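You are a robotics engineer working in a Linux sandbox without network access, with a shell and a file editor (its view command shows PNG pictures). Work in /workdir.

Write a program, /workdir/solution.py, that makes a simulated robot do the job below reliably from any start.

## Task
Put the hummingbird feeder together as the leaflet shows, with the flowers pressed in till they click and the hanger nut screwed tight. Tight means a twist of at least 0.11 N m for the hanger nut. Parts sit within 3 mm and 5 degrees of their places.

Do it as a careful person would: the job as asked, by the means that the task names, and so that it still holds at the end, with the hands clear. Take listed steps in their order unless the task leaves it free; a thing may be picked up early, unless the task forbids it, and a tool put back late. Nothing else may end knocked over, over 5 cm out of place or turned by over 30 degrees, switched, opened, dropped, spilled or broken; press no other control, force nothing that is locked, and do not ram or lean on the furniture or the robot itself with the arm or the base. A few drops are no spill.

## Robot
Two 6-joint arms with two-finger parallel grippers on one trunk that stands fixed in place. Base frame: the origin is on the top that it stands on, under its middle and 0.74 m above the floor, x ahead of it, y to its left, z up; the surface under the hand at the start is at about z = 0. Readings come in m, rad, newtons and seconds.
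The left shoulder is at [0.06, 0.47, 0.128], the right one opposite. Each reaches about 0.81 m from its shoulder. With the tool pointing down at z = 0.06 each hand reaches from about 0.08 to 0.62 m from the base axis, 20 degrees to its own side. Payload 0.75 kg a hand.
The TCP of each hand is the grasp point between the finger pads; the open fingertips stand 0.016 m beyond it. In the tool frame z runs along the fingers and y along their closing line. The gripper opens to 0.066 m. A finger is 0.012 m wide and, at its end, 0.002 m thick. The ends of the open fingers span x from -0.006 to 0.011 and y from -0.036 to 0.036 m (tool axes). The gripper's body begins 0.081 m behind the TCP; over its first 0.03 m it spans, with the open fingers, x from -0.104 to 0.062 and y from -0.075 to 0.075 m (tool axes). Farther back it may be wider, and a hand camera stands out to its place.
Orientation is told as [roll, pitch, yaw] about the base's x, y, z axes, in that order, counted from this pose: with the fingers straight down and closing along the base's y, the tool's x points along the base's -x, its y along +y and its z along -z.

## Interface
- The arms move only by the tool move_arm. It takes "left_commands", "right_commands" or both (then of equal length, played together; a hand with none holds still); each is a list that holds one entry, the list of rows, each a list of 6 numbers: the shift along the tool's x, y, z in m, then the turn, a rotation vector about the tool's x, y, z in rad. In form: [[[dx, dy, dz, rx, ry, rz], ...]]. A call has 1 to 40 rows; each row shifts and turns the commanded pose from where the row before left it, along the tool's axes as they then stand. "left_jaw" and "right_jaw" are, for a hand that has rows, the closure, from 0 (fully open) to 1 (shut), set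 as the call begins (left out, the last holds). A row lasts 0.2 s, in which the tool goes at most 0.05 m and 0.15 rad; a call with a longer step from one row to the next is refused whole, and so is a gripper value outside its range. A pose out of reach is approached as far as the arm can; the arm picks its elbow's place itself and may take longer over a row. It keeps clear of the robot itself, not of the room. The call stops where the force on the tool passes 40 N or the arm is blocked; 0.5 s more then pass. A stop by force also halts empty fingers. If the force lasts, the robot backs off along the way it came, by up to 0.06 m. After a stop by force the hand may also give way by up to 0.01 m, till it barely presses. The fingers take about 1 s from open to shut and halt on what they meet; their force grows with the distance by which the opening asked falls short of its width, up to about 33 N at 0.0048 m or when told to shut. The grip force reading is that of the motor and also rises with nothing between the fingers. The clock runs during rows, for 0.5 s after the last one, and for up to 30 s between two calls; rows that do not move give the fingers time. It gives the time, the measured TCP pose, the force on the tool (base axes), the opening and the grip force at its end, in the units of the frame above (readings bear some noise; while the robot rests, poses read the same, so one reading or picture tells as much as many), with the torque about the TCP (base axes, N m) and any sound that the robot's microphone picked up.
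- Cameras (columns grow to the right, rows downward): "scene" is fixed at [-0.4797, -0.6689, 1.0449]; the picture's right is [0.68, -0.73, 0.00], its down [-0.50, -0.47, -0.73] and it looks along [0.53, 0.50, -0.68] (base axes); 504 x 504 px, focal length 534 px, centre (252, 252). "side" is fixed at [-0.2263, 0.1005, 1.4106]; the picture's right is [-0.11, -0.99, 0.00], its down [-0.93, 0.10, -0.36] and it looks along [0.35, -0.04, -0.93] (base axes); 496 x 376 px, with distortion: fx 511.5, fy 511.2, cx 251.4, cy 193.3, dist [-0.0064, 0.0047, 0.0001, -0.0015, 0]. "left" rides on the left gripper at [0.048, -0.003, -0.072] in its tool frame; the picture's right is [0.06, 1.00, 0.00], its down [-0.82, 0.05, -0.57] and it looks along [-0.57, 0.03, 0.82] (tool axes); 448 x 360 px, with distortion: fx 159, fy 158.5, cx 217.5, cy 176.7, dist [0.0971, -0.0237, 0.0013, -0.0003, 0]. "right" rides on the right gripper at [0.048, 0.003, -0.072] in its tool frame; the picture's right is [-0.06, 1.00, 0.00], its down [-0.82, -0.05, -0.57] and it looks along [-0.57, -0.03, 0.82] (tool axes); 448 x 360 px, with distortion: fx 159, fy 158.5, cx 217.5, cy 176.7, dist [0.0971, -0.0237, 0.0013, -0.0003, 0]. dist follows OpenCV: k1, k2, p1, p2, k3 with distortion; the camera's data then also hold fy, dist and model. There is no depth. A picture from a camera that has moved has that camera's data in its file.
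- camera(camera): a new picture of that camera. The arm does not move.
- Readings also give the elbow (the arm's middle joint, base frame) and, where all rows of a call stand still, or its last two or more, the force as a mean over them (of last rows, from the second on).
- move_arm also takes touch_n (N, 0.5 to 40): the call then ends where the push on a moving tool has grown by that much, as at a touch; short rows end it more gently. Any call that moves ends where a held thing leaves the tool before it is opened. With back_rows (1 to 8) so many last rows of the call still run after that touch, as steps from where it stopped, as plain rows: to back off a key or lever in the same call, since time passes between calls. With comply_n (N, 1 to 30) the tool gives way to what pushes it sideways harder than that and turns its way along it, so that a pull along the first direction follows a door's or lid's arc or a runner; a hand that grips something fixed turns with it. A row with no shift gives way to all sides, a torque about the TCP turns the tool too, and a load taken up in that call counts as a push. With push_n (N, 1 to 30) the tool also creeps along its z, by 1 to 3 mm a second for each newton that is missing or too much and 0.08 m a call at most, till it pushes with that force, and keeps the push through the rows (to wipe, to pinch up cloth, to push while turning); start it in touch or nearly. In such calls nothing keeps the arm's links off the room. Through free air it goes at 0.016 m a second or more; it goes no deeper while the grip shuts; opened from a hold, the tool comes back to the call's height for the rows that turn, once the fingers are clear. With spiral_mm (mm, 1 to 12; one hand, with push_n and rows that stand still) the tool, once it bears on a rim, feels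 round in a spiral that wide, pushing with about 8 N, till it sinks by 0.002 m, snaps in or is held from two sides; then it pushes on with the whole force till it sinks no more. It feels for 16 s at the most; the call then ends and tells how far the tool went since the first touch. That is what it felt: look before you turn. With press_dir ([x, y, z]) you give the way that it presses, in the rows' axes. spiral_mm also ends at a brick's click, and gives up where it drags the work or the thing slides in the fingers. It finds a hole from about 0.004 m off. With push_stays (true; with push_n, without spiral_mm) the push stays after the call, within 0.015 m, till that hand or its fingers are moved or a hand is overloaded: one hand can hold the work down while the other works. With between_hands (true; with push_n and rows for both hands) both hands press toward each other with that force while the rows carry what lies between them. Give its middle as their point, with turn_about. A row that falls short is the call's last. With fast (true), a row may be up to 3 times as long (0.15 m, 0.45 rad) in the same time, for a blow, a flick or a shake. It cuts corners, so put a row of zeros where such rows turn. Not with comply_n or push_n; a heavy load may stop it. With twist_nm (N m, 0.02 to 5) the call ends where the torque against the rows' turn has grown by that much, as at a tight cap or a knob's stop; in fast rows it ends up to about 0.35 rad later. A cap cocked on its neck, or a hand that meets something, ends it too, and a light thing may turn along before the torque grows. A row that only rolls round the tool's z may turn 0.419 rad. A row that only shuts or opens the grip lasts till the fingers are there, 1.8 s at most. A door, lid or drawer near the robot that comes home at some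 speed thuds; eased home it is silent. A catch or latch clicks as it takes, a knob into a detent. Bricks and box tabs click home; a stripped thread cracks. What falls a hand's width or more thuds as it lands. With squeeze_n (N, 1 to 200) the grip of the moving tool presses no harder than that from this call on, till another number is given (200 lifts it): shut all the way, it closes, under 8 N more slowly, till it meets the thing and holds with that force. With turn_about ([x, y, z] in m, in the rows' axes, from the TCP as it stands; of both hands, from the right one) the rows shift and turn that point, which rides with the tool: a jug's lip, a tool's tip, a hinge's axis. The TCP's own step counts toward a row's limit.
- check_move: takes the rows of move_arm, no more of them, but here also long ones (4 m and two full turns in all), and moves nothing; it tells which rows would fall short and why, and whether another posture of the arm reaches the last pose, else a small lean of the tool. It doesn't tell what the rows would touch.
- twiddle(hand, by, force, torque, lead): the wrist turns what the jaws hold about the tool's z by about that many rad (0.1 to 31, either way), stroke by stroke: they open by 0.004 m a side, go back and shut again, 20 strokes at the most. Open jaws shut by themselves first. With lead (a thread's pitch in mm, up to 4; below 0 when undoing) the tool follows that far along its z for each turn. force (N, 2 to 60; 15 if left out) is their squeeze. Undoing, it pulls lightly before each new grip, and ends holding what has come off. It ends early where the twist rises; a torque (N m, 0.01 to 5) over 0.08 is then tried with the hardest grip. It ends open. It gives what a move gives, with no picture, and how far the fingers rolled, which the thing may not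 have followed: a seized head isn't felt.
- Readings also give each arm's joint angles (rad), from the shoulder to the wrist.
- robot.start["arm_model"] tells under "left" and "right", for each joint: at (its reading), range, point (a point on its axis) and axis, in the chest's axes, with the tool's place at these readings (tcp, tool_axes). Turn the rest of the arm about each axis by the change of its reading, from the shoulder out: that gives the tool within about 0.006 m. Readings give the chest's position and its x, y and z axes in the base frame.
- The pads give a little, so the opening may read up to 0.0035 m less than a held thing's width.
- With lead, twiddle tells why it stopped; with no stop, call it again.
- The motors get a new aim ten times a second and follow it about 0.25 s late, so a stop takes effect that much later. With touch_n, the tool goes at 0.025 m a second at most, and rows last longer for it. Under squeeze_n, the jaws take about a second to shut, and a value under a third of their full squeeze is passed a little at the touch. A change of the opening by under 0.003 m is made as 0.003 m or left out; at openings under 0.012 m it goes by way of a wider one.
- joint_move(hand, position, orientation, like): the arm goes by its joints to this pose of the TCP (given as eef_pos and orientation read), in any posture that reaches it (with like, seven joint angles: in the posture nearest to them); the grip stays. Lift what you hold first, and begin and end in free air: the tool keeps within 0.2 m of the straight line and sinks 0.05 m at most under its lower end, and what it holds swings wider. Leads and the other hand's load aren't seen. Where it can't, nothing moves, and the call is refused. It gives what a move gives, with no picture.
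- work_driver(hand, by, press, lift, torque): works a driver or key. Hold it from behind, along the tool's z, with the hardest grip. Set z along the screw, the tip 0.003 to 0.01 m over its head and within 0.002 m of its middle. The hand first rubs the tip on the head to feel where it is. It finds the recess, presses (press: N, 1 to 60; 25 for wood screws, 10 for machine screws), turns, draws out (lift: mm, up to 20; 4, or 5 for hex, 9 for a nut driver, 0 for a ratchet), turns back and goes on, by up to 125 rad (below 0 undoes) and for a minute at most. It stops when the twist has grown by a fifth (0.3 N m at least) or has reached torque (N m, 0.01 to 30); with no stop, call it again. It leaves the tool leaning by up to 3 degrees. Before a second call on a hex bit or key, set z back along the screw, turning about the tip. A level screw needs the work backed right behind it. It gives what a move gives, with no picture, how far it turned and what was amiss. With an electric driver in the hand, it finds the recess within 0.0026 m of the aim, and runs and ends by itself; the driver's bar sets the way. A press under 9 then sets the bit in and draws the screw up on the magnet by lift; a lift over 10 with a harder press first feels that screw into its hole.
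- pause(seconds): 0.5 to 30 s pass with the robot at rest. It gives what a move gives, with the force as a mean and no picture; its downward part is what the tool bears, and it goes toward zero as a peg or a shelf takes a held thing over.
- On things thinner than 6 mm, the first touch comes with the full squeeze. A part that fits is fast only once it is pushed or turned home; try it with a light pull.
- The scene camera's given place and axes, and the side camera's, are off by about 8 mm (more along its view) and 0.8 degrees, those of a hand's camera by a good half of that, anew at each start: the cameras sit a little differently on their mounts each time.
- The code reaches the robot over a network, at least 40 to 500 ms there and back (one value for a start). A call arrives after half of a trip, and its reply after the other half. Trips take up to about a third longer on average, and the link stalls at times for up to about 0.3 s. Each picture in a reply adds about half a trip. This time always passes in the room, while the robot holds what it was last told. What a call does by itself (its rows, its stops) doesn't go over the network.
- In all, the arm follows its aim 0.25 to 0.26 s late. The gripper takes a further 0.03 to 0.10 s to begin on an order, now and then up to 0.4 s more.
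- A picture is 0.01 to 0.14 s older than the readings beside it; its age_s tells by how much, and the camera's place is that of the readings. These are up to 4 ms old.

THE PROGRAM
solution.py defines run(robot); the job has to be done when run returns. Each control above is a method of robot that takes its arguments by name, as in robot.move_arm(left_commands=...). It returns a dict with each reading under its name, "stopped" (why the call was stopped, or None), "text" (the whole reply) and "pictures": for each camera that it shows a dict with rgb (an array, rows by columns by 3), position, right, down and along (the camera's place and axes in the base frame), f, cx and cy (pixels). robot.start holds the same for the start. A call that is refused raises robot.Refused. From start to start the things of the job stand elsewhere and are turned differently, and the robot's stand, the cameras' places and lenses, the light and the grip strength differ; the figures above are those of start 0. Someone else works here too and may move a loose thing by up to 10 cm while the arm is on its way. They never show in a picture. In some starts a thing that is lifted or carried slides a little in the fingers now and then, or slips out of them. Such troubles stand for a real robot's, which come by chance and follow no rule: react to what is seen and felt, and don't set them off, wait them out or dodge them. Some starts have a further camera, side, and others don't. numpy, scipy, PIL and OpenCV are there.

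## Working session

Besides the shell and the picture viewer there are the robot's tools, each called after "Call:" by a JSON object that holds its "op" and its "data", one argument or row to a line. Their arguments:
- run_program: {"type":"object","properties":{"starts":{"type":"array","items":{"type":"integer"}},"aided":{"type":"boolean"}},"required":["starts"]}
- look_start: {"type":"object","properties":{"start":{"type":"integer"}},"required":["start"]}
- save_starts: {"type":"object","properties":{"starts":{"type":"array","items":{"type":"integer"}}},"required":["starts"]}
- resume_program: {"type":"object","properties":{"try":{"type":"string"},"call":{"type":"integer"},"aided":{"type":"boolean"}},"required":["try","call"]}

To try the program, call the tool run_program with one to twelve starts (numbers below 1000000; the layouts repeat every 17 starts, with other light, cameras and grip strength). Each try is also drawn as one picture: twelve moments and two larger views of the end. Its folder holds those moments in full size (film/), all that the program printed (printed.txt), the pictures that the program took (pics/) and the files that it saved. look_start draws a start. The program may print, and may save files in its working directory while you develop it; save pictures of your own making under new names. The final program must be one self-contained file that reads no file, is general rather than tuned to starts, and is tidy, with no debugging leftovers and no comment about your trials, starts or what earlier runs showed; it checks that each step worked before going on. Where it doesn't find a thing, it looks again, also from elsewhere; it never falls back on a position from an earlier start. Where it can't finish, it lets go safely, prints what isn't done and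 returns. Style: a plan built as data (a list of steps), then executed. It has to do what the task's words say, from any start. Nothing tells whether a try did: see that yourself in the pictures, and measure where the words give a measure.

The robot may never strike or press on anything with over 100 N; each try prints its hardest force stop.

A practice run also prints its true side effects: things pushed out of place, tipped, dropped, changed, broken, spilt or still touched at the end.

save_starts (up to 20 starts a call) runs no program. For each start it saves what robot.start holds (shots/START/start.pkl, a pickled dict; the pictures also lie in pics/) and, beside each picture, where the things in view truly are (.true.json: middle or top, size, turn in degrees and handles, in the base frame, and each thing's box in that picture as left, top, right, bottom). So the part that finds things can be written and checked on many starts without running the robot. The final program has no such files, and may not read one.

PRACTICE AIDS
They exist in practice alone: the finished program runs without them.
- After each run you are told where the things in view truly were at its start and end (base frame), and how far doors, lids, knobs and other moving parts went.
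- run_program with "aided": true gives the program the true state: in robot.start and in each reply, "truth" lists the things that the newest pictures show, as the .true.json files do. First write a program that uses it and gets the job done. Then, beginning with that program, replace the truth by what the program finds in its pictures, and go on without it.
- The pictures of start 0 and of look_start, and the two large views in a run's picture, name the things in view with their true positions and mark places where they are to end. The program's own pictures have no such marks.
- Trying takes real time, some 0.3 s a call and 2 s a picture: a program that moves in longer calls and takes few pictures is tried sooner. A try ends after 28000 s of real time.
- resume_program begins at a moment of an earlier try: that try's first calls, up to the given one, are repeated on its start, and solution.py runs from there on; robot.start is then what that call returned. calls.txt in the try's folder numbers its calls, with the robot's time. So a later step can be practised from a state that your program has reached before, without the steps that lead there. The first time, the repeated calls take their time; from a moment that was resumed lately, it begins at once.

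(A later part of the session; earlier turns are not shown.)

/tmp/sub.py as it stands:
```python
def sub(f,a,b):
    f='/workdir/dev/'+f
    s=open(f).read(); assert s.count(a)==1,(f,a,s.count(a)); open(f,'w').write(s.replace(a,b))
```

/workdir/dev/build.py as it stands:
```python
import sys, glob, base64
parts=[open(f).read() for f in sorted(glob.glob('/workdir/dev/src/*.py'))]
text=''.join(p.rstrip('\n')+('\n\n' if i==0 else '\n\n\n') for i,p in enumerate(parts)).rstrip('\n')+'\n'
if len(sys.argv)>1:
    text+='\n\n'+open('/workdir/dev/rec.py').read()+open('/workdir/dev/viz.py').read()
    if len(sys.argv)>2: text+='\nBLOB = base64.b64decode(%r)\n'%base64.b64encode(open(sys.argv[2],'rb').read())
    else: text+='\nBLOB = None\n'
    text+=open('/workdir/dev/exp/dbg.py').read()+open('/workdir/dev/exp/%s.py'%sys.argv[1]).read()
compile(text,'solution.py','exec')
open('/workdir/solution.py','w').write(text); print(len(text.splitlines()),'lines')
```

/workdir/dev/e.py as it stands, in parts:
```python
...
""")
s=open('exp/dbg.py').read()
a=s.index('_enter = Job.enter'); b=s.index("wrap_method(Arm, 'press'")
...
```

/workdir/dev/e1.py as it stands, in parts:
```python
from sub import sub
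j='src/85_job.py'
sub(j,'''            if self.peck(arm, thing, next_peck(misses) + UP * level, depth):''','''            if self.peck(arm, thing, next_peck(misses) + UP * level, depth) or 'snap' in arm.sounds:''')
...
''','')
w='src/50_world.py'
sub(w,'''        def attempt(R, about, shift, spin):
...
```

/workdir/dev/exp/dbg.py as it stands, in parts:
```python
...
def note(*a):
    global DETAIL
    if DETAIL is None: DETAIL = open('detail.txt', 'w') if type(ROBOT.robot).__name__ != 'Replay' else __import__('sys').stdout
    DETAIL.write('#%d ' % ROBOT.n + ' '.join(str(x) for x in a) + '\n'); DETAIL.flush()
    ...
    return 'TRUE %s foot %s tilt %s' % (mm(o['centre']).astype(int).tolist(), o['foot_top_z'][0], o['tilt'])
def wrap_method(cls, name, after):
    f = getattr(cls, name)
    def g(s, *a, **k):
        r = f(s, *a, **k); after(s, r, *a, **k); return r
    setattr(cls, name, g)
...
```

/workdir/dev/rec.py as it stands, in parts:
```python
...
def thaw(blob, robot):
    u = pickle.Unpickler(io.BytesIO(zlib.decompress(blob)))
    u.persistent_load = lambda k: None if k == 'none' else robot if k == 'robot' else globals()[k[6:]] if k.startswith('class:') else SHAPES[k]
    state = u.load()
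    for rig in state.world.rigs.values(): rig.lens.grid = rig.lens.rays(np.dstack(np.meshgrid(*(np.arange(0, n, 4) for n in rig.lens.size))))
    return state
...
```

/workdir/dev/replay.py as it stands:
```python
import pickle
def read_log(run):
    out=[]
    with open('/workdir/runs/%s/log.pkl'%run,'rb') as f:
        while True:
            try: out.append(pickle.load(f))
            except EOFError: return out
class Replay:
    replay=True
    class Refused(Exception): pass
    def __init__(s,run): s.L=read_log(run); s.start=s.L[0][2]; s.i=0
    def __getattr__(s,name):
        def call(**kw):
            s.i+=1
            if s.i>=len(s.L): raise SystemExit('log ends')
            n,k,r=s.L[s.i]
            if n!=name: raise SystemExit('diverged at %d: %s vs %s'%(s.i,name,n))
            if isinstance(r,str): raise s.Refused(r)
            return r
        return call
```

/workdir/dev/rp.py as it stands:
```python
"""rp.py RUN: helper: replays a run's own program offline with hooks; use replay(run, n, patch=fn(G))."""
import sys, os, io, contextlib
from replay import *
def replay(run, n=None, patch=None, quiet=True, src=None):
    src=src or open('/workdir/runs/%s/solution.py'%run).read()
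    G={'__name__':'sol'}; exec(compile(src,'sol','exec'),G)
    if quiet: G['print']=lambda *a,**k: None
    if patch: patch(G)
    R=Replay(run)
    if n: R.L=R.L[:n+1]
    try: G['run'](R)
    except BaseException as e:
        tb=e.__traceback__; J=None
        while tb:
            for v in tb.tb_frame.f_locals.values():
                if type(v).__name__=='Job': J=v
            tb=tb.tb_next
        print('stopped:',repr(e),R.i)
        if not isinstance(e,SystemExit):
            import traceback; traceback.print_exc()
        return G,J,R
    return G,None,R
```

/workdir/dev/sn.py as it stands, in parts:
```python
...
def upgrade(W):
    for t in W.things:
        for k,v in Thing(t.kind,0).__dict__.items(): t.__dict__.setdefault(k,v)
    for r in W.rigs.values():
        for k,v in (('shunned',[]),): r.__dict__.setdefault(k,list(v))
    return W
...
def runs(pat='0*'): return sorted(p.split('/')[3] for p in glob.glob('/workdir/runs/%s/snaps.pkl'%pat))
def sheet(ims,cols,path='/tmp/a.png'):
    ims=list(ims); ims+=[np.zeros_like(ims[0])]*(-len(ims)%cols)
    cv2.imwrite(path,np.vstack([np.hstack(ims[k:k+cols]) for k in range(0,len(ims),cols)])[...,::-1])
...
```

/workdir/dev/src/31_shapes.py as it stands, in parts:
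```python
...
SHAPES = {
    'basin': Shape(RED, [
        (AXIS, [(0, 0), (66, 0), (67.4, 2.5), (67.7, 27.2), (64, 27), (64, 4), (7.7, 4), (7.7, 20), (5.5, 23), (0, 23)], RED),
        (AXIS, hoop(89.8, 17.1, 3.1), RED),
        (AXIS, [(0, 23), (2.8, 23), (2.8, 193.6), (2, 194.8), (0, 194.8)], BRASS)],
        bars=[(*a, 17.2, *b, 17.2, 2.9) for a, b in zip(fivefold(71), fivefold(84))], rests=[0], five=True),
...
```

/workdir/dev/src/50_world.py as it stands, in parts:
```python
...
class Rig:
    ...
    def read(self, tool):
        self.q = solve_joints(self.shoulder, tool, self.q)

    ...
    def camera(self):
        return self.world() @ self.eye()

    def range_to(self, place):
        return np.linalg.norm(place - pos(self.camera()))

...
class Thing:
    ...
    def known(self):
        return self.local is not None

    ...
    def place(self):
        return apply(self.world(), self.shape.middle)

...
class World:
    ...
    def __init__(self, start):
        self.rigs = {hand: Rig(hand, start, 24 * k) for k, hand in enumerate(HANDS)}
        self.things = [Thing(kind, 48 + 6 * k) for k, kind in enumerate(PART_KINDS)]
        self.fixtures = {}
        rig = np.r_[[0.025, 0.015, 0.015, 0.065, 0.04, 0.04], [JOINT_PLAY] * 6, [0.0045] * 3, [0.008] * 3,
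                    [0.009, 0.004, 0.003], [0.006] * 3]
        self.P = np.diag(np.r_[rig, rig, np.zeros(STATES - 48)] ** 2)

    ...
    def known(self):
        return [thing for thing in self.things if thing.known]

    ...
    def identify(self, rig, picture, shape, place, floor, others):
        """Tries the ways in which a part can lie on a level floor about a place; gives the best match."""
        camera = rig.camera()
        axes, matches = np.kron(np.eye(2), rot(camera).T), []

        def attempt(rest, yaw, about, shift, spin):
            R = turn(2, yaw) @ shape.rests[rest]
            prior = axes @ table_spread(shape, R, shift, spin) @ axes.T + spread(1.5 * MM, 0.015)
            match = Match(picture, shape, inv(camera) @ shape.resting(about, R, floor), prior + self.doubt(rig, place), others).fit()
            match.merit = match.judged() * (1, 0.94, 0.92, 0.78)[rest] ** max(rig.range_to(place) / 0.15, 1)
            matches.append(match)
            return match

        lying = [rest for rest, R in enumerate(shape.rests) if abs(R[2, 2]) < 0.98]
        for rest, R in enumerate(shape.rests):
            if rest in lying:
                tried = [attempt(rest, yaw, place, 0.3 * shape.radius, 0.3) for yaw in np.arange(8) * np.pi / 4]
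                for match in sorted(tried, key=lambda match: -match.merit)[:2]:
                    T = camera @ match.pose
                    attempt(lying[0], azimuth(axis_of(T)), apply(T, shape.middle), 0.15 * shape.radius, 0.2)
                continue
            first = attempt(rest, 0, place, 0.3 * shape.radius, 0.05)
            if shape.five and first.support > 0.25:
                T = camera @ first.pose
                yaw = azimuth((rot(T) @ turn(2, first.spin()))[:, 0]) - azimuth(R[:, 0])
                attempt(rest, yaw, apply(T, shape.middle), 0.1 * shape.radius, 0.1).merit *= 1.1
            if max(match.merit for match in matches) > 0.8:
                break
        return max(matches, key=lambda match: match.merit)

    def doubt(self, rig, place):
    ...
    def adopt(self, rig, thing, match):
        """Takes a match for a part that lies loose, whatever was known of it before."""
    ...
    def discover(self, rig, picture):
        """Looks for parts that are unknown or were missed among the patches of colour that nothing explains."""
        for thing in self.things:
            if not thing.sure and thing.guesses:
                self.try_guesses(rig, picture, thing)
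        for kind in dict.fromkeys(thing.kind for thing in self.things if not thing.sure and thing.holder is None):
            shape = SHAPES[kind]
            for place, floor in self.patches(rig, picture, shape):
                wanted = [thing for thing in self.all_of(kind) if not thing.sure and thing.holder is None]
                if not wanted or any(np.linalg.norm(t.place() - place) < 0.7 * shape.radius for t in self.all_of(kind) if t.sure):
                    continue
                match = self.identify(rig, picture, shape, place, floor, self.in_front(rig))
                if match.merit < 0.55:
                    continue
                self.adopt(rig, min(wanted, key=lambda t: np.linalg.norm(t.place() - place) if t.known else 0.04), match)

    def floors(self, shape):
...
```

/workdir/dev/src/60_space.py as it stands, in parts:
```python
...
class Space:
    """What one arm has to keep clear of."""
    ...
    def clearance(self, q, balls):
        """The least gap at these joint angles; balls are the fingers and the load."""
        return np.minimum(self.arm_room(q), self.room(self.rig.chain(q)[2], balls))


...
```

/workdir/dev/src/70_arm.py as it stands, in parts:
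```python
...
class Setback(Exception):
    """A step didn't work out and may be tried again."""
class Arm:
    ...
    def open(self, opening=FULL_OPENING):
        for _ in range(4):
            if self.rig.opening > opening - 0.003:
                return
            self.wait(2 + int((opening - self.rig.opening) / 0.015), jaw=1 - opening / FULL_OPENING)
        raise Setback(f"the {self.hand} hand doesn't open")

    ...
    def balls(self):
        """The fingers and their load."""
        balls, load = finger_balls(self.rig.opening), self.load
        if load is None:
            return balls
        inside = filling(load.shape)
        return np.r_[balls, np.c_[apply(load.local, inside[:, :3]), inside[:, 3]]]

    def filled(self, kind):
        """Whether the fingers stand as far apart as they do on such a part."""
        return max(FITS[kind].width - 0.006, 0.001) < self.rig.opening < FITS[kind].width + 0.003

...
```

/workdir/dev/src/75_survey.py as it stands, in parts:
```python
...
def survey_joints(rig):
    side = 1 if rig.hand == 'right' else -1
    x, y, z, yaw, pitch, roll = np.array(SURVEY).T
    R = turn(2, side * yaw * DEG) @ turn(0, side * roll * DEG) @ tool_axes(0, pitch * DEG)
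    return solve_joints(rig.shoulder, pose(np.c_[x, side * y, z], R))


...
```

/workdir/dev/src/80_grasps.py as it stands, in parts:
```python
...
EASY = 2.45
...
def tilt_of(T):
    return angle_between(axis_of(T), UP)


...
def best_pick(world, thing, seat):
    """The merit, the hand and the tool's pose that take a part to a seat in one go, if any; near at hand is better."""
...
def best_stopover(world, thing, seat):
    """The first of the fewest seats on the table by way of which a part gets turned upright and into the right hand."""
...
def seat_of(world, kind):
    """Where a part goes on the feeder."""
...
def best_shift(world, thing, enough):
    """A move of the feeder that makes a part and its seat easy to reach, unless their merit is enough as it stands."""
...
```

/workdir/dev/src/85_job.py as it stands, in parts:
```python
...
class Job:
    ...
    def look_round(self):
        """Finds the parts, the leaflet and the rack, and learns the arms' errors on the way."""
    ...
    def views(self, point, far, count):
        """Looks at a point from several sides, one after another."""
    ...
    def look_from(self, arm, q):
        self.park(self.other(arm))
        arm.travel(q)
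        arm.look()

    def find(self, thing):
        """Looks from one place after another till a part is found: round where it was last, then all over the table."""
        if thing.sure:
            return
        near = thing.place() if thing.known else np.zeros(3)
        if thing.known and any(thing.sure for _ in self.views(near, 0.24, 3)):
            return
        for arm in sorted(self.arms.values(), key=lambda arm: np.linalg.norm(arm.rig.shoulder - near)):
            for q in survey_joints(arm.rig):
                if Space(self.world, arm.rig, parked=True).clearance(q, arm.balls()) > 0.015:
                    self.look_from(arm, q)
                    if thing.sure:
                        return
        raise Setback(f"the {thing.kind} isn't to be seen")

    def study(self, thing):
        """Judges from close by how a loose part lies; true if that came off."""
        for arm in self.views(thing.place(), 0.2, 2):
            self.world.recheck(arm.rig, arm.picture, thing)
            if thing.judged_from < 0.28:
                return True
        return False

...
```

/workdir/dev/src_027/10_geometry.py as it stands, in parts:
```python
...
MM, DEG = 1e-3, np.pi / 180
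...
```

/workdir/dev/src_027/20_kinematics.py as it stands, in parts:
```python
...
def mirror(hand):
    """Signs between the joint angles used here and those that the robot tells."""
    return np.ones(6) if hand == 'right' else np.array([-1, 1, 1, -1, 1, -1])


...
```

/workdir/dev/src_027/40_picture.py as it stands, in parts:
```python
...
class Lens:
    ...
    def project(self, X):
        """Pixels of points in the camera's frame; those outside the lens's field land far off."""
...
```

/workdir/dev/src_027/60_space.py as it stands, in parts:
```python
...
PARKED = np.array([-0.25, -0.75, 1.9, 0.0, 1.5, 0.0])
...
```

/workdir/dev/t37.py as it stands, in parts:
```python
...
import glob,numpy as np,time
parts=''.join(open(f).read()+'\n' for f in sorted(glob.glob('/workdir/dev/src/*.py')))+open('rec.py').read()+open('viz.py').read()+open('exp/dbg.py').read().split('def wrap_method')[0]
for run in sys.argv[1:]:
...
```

```bash
cd /workdir/dev; cat > t39.py <<'EOF'
from rp import *
import glob,numpy as np,time,cv2
parts=''.join(open(f).read()+'\n' for f in sorted(glob.glob('/workdir/dev/src/*.py')))+open('rec.py').read()+open('viz.py').read()+open('exp/dbg.py').read().split('def wrap_method')[0]
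run,kind=sys.argv[1:3]
G={'__name__':'sol'}; exec(compile(parts,'sol','exec'),G); R=Replay(run); W=G['World']; ob=W.observe; n=[0]; ims=[]
tr=[o for o in R.start['truth'] if kind in o['name']]; print([(o['name'],o['centre']) for o in tr])
def f(w,rig,data):
    p=ob(w,rig,data); t=w[kind]; n[0]+=1
    c=np.array(tr[0]['centre']) if tr else t.place()
    uv=rig.lens.project(G['apply'](G['inv'](rig.camera()),c)[None])[0]
    print(n[0],rig.hand,G['tell'](t),'miss',t.misses,'jf %.2f'%t.judged_from,'range %.2f'%rig.range_to(c),uv.round())
    if n[0]<=18 and 0<uv[0]<448 and 0<uv[1]<360:
        im=cv2.getRectSubPix(np.ascontiguousarray(data['rgb']),(60,60),(float(uv[0]),float(uv[1]))); im=cv2.resize(im,None,fx=3,fy=3,interpolation=cv2.INTER_CUBIC); cv2.putText(im,str(n[0]),(2,14),0,0.5,(255,0,0)); ims.append(im)
    return p
W.observe=f; J=G['Job'](R); J.look_round()
while len(ims)%6: ims.append(ims[0]*0)
cv2.imwrite('/tmp/a.png',np.vstack([np.hstack(ims[i:i+6]) for i in range(0,len(ims),6)])[...,::-1])
EOF
python3 t39.py 026_start3 moat
```

```text
[('ant moat', [0.063, -0.231, 0.011])]
1 left moat unknown miss 0 jf inf range 0.45 [-276. -499.]
2 right moat unknown miss 0 jf inf range 0.39 [ 239. -193.]
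3 left moat unknown miss 0 jf inf range 0.51 [-53.  10.]
4 left moat unknown miss 0 jf inf range 0.53 [319. 277.]
5 left moat unknown miss 0 jf inf range 0.62 [390. 147.]
6 left moat unknown miss 0 jf inf range 0.78 [182. 361.]
7 left moat unknown miss 0 jf inf range 0.75 [-1249. -1284.]
8 left moat unknown miss 0 jf inf range 0.69 [ 382. -320.]
9 left moat unknown miss 0 jf inf range 0.60 [389. -55.]
10 left moat unknown miss 0 jf inf range 0.64 [46. 68.]
11 right moat unknown miss 0 jf inf range 0.40 [ 170. -263.]
12 right moat@table p[  81.8 -236.8   21.9] tilt 87.7 az 179 spin -22.2 sup 0.95/0.57 miss 0 jf 0.39 range 0.40 [269. 160.]
13 right moat@table p[  81.4 -236.7   21.9] tilt 87.7 az 179 spin -22.3 sup None miss 0 jf 0.39 range 0.34 [224. 161.]
14 right moat@table p[  83.  -236.7   21.9] tilt 87.8 az 179 spin -22.1 sup None miss 1 jf 0.39 range 0.45 [254. 223.]
15 right moat@table p[  83.3 -236.2   21.9] tilt 87.8 az 179 spin -22.2 sup None miss 1 jf 0.39 range 0.45 [ 1668. -1268.]
16 right moat@table p[  83.6 -236.    21.9] tilt 87.8 az 179 spin -22.1 sup None miss 1 jf 0.39 range 0.48 [-108.   -5.]
17 right moat@table p[  83.2 -236.1   21.9] tilt 87.8 az 179 spin -22.2 sup None miss 1 jf 0.39 range 0.41 [102. 194.]
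18 right moat@table p[  83.1 -235.9   21.9] tilt 87.8 az 179 spin -22.2 sup None miss 1 jf 0.39 range 0.39 [ 302. -248.]
19 left moat@table p[  83.1 -236.    21.9] tilt 87.8 az 179 spin -22.2 sup None miss 1 jf 0.39 range 0.51 [-51.   7.]
20 left moat@table p[  83.2 -235.9   21.9] tilt 87.8 az 179 spin -22.2 sup None miss 1 jf 0.39 range 0.53 [319. 276.]
21 left moat@table p[  83.1 -236.    21.9] tilt 87.8 az 179 spin -22.2 sup None miss 1 jf 0.39 range 0.62 [391. 146.]
22 left moat@table p[  83.1 -236.    21.9] tilt 87.8 az 179 spin -22.2 sup None miss 1 jf 0.39 range 0.78 [182. 361.]
23 left moat@table p[  83.1 -236.    21.9] tilt 87.8 az 179 spin -22.2 sup None miss 1 jf 0.39 range 0.75 [-1249. -1284.]
24 left moat@table p[  83.  -236.    21.9] tilt 87.8 az 179 spin -22.2 sup None miss 1 jf 0.39 range 0.69 [ 381. -318.]
25 left moat@table p[  83.  -236.    21.9] tilt 87.8 az 179 spin -22.2 sup None miss 1 jf 0.39 range 0.60 [389. -55.]
26 left moat@table p[  82.9 -236.    21.9] tilt 87.8 az 179 spin -22.2 sup None miss 1 jf 0.39 range 0.64 [45. 68.]
27 right moat@table p[  82.8 -236.1   21.9] tilt 87.8 az 179 spin -22.2 sup None miss 1 jf 0.39 range 0.40 [ 170. -263.]
28 right moat@table p[  83.5 -235.7   21.9] tilt 85.4 az -179 spin -23.4 sup 0.86/0.55 miss 0 jf 0.39 range 0.40 [269. 160.]
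29 right moat@table p[  83.4 -235.7   21.9] tilt 85.4 az -179 spin -23.4 sup None miss 0 jf 0.39 range 0.34 [224. 162.]
30 right moat@table p[  83.5 -235.7   21.9] tilt 85.5 az -179 spin -23.4 sup None miss 1 jf 0.39 range 0.45 [254. 223.]
31 right moat@table p[  83.5 -235.6   21.9] tilt 85.5 az -179 spin -23.4 sup None miss 1 jf 0.39 range 0.45 [ 1668. -1268.]
32 right moat@table p[  83.6 -235.6   21.9] tilt 85.5 az -179 spin -23.4 sup None miss 1 jf 0.39 range 0.48 [-107.   -4.]
33 right moat@table p[  83.5 -235.6   21.9] tilt 85.5 az -179 spin -23.4 sup None miss 1 jf 0.39 range 0.41 [103. 194.]
34 right moat@table p[  83.6 -235.5   21.9] tilt 85.5 az -179 spin -23.4 sup None miss 1 jf 0.39 range 0.39 [ 301. -247.]
```

View /tmp/a.png

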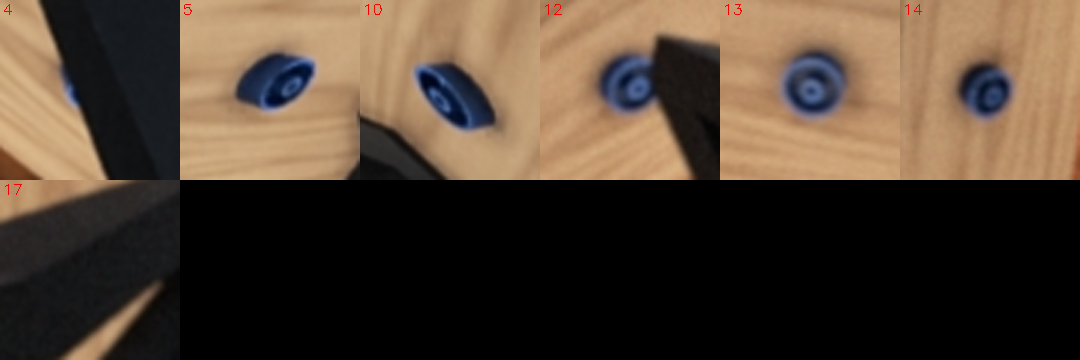

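```bash
cd /workdir/dev; cat > t40.py <<'EOF'
from rp import *
import glob,numpy as np,time,cv2
parts=''.join(open(f).read()+'\n' for f in sorted(glob.glob('/workdir/dev/src/*.py')))+open('rec.py').read()+open('viz.py').read()+open('exp/dbg.py').read().split('def wrap_method')[0]
parts=parts.replace("        return max(matches, key=lambda match: match.merit)\n","        if shape is SHAPES[KIND]: print('   ID',[(int(tilt_of(camera@m.pose)*57.3),'s%.2f f%.2f v%.2f n%d m%.2f'%(m.support,m.filled() if m.support else 0,m.view,m.count,m.merit)) for m in matches[:1]+sorted(matches,key=lambda m:-m.merit)[:2]])\n        return max(matches, key=lambda match: match.merit)\n")
run,kind=sys.argv[1:3]
G={'__name__':'sol','KIND':kind}; exec(compile(parts,'sol','exec'),G); R=Replay(run); W=G['World']; ob=W.observe; n=[0]; ims=[]
def f(w,rig,data):
    p=ob(w,rig,data); t=w[kind]; n[0]+=1
    if t.known and rig.range_to(t.place())<0.5 and n[0]<19: print(n[0],rig.hand,G['tell'](t),'miss',t.misses,'jf %.2f'%t.judged_from,'range %.2f'%rig.range_to(t.place()))
    return p
W.observe=f; J=G['Job'](R); J.look_round()
EOF
python3 t40.py 026_start3 moat;python3 t40.py 026_start2 moat
```

```text
   ID [(0, 's0.68 f0.92 v0.61 n28 m0.62'), (86, 's0.95 f0.92 v0.57 n20 m0.74'), (84, 's0.91 f0.95 v0.58 n22 m0.74')]
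12 right moat@table p[  81.8 -236.8   21.9] tilt 87.7 az 179 spin -22.2 sup 0.95/0.57 miss 0 jf 0.39 range 0.39
13 right moat@table p[  81.4 -236.7   21.9] tilt 87.7 az 179 spin -22.3 sup None miss 0 jf 0.39 range 0.33
   ID [(0, 's0.34 f0.72 v1.00 n44 m0.25'), (88, 's0.45 f0.67 v1.00 n33 m0.25'), (0, 's0.34 f0.72 v1.00 n44 m0.25')]
14 right moat@table p[  83.  -236.7   21.9] tilt 87.8 az 179 spin -22.1 sup None miss 1 jf 0.39 range 0.43
15 right moat@table p[  83.3 -236.2   21.9] tilt 87.8 az 179 spin -22.2 sup None miss 1 jf 0.39 range 0.43
16 right moat@table p[  83.6 -236.    21.9] tilt 87.8 az 179 spin -22.1 sup None miss 1 jf 0.39 range 0.46
17 right moat@table p[  83.2 -236.1   21.9] tilt 87.8 az 179 spin -22.2 sup None miss 1 jf 0.39 range 0.39
18 right moat@table p[  83.1 -235.9   21.9] tilt 87.8 az 179 spin -22.2 sup None miss 1 jf 0.39 range 0.37
   ID [(0, 's0.36 f0.72 v1.00 n44 m0.26'), (0, 's0.36 f0.72 v1.00 n44 m0.26'), (177, 's0.44 f0.71 v1.00 n32 m0.24')]
   ID [(0, 's0.53 f0.86 v1.00 n51 m0.46'), (95, 's0.65 f0.96 v1.00 n40 m0.54'), (95, 's0.62 f0.95 v1.00 n40 m0.51')]
   ID [(0, 's0.64 f0.85 v1.00 n44 m0.54'), (0, 's0.64 f0.85 v1.00 n44 m0.54'), (174, 's0.72 f0.88 v1.00 n32 m0.50')]
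   ID [(0, 's0.54 f0.86 v1.00 n52 m0.46'), (96, 's0.70 f0.97 v1.00 n40 m0.59'), (94, 's0.62 f0.97 v1.00 n40 m0.52')]
   ID [(0, 's0.64 f0.85 v1.00 n44 m0.54'), (0, 's0.64 f0.85 v1.00 n44 m0.54'), (174, 's0.75 f0.88 v1.00 n32 m0.52')]
```

```bash
cd /workdir/dev; cat > e.py <<'EOF'
from sub import sub
s=open('src/85_job.py').read()
a=s.index('    def find(self, thing):'); b=s.index('    def study(self, thing):')
s=s[:a]+'''    def search(self, thing):
        """Looks for a part, one view after another: where it was last, at patches of its colour, all over the table."""
        world, visited = self.world, []
        last = [thing.place()] if thing.known else []
        arms = sorted(self.arms.values(), key=lambda arm: sum(np.linalg.norm(arm.rig.shoulder - place) for place in last))
        lookouts = [(arm, q) for arm in arms for q in survey_joints(arm.rig)]
        while lookouts:
            places = [place for place in last + world.hints[thing.kind][::-1]
                      if all(np.linalg.norm(place - seen) > 0.05 for seen in visited)]
            if places and len(visited) < 5:
                visited.append(places[0])
                yield from self.views(places[0], 0.24, 2 + (len(visited) == 1))
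                continue
            arm, q = lookouts.pop(0)
            if Space(world, arm.rig, parked=True).clearance(q, arm.balls()) > 0.015:
                self.look_from(arm, q)
                yield arm

    def find(self, thing):
        if not thing.sure and not any(thing.sure for _ in self.search(thing)):
            raise Setback(f"the {thing.kind} isn't to be seen")

'''+s[b:]
open('src/85_job.py','w').write(s)
sub('src/50_world.py', """        self.fixtures = {}
""", """        self.fixtures, self.hints = {}, {kind: [] for kind in SHAPES}
""")
sub('src/50_world.py', """                if match.merit < 0.55:
                    continue
                self.adopt(rig, min(wanted, key=lambda t: np.linalg.norm(t.place() - place) if t.known else 0.04), match)
""", """                self.hints[kind] = [hint for hint in self.hints[kind] if np.linalg.norm(hint - place) > 0.03]
                if match.merit > 0.55:
                    self.adopt(rig, min(wanted, key=lambda t: np.linalg.norm(t.place() - place) if t.known else 0.04), match)
                elif match.merit > 0.2:
                    self.hints[kind].append(place)
""")
EOF
python3 e.py; cat cp.py sn.py t9.py | head -80
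```

```text
"""cp.py: load(path) -> (G, J): a frozen state under the present source."""
import sys, glob
def load(path):
    parts=''.join(open(f).read()+'\n' for f in sorted(glob.glob('/workdir/dev/src/*.py')))
    G={'__name__':'sol'}; exec(compile(parts+open('/workdir/dev/rec.py').read()+open('/workdir/dev/viz.py').read()+open('/workdir/dev/exp/dbg.py').read().split('def wrap_method')[0],'sol','exec'),G)
    return G,G['thaw'](open(path,'rb').read(),None)
"""Perception test bed: worlds as they stood before each look of a run, under the present source."""
import glob,pickle,functools
from replay import read_log
G={'__name__':'sol'}
exec(compile(''.join(open(f).read()+'\n' for f in sorted(glob.glob('/workdir/dev/src/*.py')))+open('/workdir/dev/rec.py').read()+open('/workdir/dev/viz.py').read()+open('/workdir/dev/exp/dbg.py').read().split('def wrap_method')[0],'sol','exec'),G)
globals().update({k:v for k,v in G.items() if not k.startswith('__')})
@functools.lru_cache(1)
def run_data(run):
    L=[x for x in read_log(run) if not isinstance(x[2],str)]
    S={}
    with open('/workdir/runs/%s/snaps.pkl'%run,'rb') as f:
        while True:
            try: S.update(pickle.load(f))
            except EOFError: break
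    return L,S
def upgrade(W):
    for t in W.things:
        for k,v in Thing(t.kind,0).__dict__.items(): t.__dict__.setdefault(k,v)
    for r in W.rigs.values():
        for k,v in (('shunned',[]),): r.__dict__.setdefault(k,list(v))
    return W
def snap(run,n):
    L,S=run_data(run); hand,blob=S[n]; W=upgrade(thaw(blob,None).world)
    return W,W.rigs[hand],L[n][2]['pictures'][hand],L[n][2].get('truth') or []
def calls(run): return sorted(run_data(run)[1])
def truth_at(run,n): return run_data(run)[0][n][2].get('truth') or []
def runs(pat='0*'): return sorted(p.split('/')[3] for p in glob.glob('/workdir/runs/%s/snaps.pkl'%pat))
def sheet(ims,cols,path='/tmp/a.png'):
    ims=list(ims); ims+=[np.zeros_like(ims[0])]*(-len(ims)%cols)
    cv2.imwrite(path,np.vstack([np.hstack(ims[k:k+cols]) for k in range(0,len(ims),cols)])[...,::-1])
def crop(im,uv,r,k,text=''):
    x,y=np.int32(np.array(uv)*k); im=np.pad(im,((r,r),(r,r),(0,0)))[max(y,0):max(y,0)+2*r,max(x,0):max(x,0)+2*r].copy()
    im=np.pad(im,((0,2*r-im.shape[0]),(0,2*r-im.shape[1]),(0,0)))
    cv2.putText(im,text,(2,12),0,.42,(255,255,255),1,cv2.LINE_AA); return im
from common import *
import time,sys
exec(open('lib.py').read()); exec(open('viz.py').read())
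def true_world(s):
    W=World(load(s)); free=list(W.things)
    for h,r in W.rigs.items(): r.q=PARKED*mirror(h)
    for o in truth(s):
        k=NAME.get(o['name']); c=np.array(o['centre'])
        if k:
            t=next(t for t in free if t.kind==k); free.remove(t)
            R=turn(2,o['yaw']*DEG)@turn(1,o['tilt']*DEG)
            W.put(t,None,t.shape.resting(c,R),spread(1e-3,.01))
        elif 'leaf' in o['name']: W.fixtures['leaflet']=Fixture(pose(c*[1,1,0],turn(2,(o['yaw']+90)*DEG)),*LEAFLET,LEAFLET_LEAN)
        elif 'rack' in o['name']: W.fixtures['rack']=Fixture(pose(c*[1,1,0],turn(2,(o['yaw']+90)*DEG)),*RACK)
    return W
if __name__=='__main__':
  for s in range(int(sys.argv[1]),int(sys.argv[2])):
    W=true_world(s); out=[]; t0=time.time(); b=W['basin']; p0=b.place()
    for t in [W['cover']]+sorted([f for f in W.all_of('flower') if f.known],key=lambda f:np.linalg.norm(f.place()-p0))+[W[k] for k in('tube','stopper','shade','moat','nut')]:
        if not t.known: out.append(t.kind+' unknown'); continue
        txt=t.kind[:2]
        for n in range(2):
            sh=best_shift(W,t)
            if not sh: break
            m,h,T=best_pick(W,b,sh); txt+=' MOVE(%.0fcm %.0f %s%.1f)'%(np.linalg.norm(sh.by)*100,sh.spin/DEG,h[0],m); b.local=sh.motions(pos(b.local),np.ones((1,1)))[0]@b.local
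        for n in range(4):
            seat=seat_of(W,t.kind); m,h,T=best_pick(W,t,seat)
            if h: break
            try: so=best_stopover(W,t,seat)
            except Setback: break
            m2,h2,T=best_pick(W,t,so)
            txt+=' VIA %s'%(h2 and h2[0])
            if not h2: break
            F=so.frames[0]; F=F if tilt_of(F)<.1 else t.shape.resting(pos(F),turn(2,azimuth(axis_of(F)))@turn(1,(60 if t.shape.five else 90)*DEG)); W.put(t,None,F,spread(1e-3,.01))
        if not h: out.append(txt+' NONE'); continue
        txt+=' %s%.1f'%(h[0],m)
        M=seat.rate(Space(W,W.rigs[h],[t],parked=True),t.kind,gripping(t.kind,seat.frames)); F=seat.frames[np.argmax(M.max(1))]
        W.put(t,W['cover'] if t.kind=='flower' else W['basin'],F,spread(1e-3,.01)); out.append(txt)
    print(s,np.round(p0[:2],2),'%.0fs'%(time.time()-t0),'; '.join(out),flush=True)
```

```bash
cd /workdir/dev; python3 -m pyflakes --version; python3 build.py full; cat > t41.py <<'EOF'
import sys,time
from sn import *
import cp
for run,k in [a.split(':') for a in sys.argv[1:]]:
    J=thaw(open('/workdir/runs/%s/cp_%s.bin'%(run,k),'rb').read(),None); W=upgrade(J.world)
    for r in W.rigs.values(): r.q=PARKED*mirror(r.hand)
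    for t in W.known():
        if t.holder is not None or t.kind in('basin',) or (t.kind!='flower' and t.kind!='nut'): continue
        t0=time.process_time(); sh=best_shift(W,t,EASY if t.kind=='flower' else 0); t1=time.process_time()
        seat=seat_of(W,t.kind); m,h,T=best_pick(W,t,seat); txt=''
        if not h:
            try:
                so=best_stopover(W,t,seat); m,h,T=best_pick(W,t,so); txt='via tilt %.0f'%(tilt_of(so.frames[0])/DEG)
            except Setback as e: txt=str(e)
        print(run,k,t.kind,'tilt %.0f'%(tilt_of(t.world())/DEG),'shift',sh and (np.round(sh.by,2),round(sh.spin/DEG)),h,'%.2f'%m,txt,'cpu %.1f %.1f'%(t1-t0,time.process_time()-t1),flush=True)
EOF
sed -i "s/^def upgrade(W):/def upgrade(W):\n    W.__dict__.setdefault('hints',{k:[] for k in SHAPES})/" sn.py; python3 t41.py 027_start1:01 027_start7:01 027_start11:01 027_start15:01 026_start2:01
```

```text
2436 lines
027_start1 01 nut tilt 92 shift None right 4.38 via tilt 0 cpu 0.0 10.5
027_start1 01 flower tilt 179 shift None right 4.80 via tilt 84 cpu 1.5 12.4
027_start1 01 flower tilt 0 shift None right 5.41  cpu 1.6 1.5
027_start1 01 flower tilt 0 shift None right 5.51  cpu 1.3 1.3
027_start1 01 flower tilt 0 shift None right 5.45  cpu 1.4 1.3
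027_start1 01 flower tilt 0 shift None right 5.49  cpu 1.6 1.2
027_start7 01 nut tilt 90 shift (array([-0.03,  0.06,  0.  ]), 0) None -inf no grasp takes the nut to its place cpu 3.5 8.5
027_start7 01 flower tilt 0 shift None left 5.37  cpu 1.6 1.7
027_start7 01 flower tilt 0 shift None right 5.09  cpu 1.5 0.7
027_start7 01 flower tilt 0 shift None right 5.49  cpu 1.4 0.8
027_start7 01 flower tilt 179 shift None right 4.79 via tilt 84 cpu 1.5 11.7
027_start7 01 flower tilt 0 shift None right 5.44  cpu 1.5 0.8
027_start11 01 nut tilt 89 shift (array([0. , 0.1, 0. ]), 0) None -inf no grasp takes the nut to its place cpu 2.4 9.2
027_start11 01 flower tilt 1 shift None left 5.40  cpu 1.6 1.6
027_start11 01 flower tilt 1 shift None right 5.48  cpu 1.5 1.4
027_start11 01 flower tilt 0 shift None right 5.45  cpu 1.4 1.4
027_start11 01 flower tilt 1 shift None right 5.54  cpu 1.4 0.7
027_start11 01 flower tilt 85 shift None right 4.96  cpu 1.3 0.6
027_start15 01 nut tilt 91 shift None right 4.77 via tilt 0 cpu 0.0 8.5
027_start15 01 flower tilt 1 shift None left 5.45  cpu 1.4 1.4
027_start15 01 flower tilt 1 shift None right 5.41  cpu 1.5 1.5
027_start15 01 flower tilt 179 shift None right 4.78 via tilt 84 cpu 1.5 11.5
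027_start15 01 flower tilt 1 shift None right 5.39  cpu 1.5 1.5
027_start15 01 flower tilt 0 shift None right 5.30  cpu 1.3 1.3
026_start2 01 nut tilt 90 shift (array([0.  , 0.04, 0.  ]), 0) None -inf no grasp takes the nut to its place cpu 5.5 8.4
026_start2 01 flower tilt 0 shift None right 5.53  cpu 1.8 0.9
026_start2 01 flower tilt 1 shift None right 5.53  cpu 1.7 0.9
026_start2 01 flower tilt 1 shift None right 5.55  cpu 1.7 0.9
026_start2 01 flower tilt 0 shift None right 5.40  cpu 1.7 0.9
026_start2 01 flower tilt 0 shift None right 5.44  cpu 1.8 1.9
python3.13: No module named pyflakes
```

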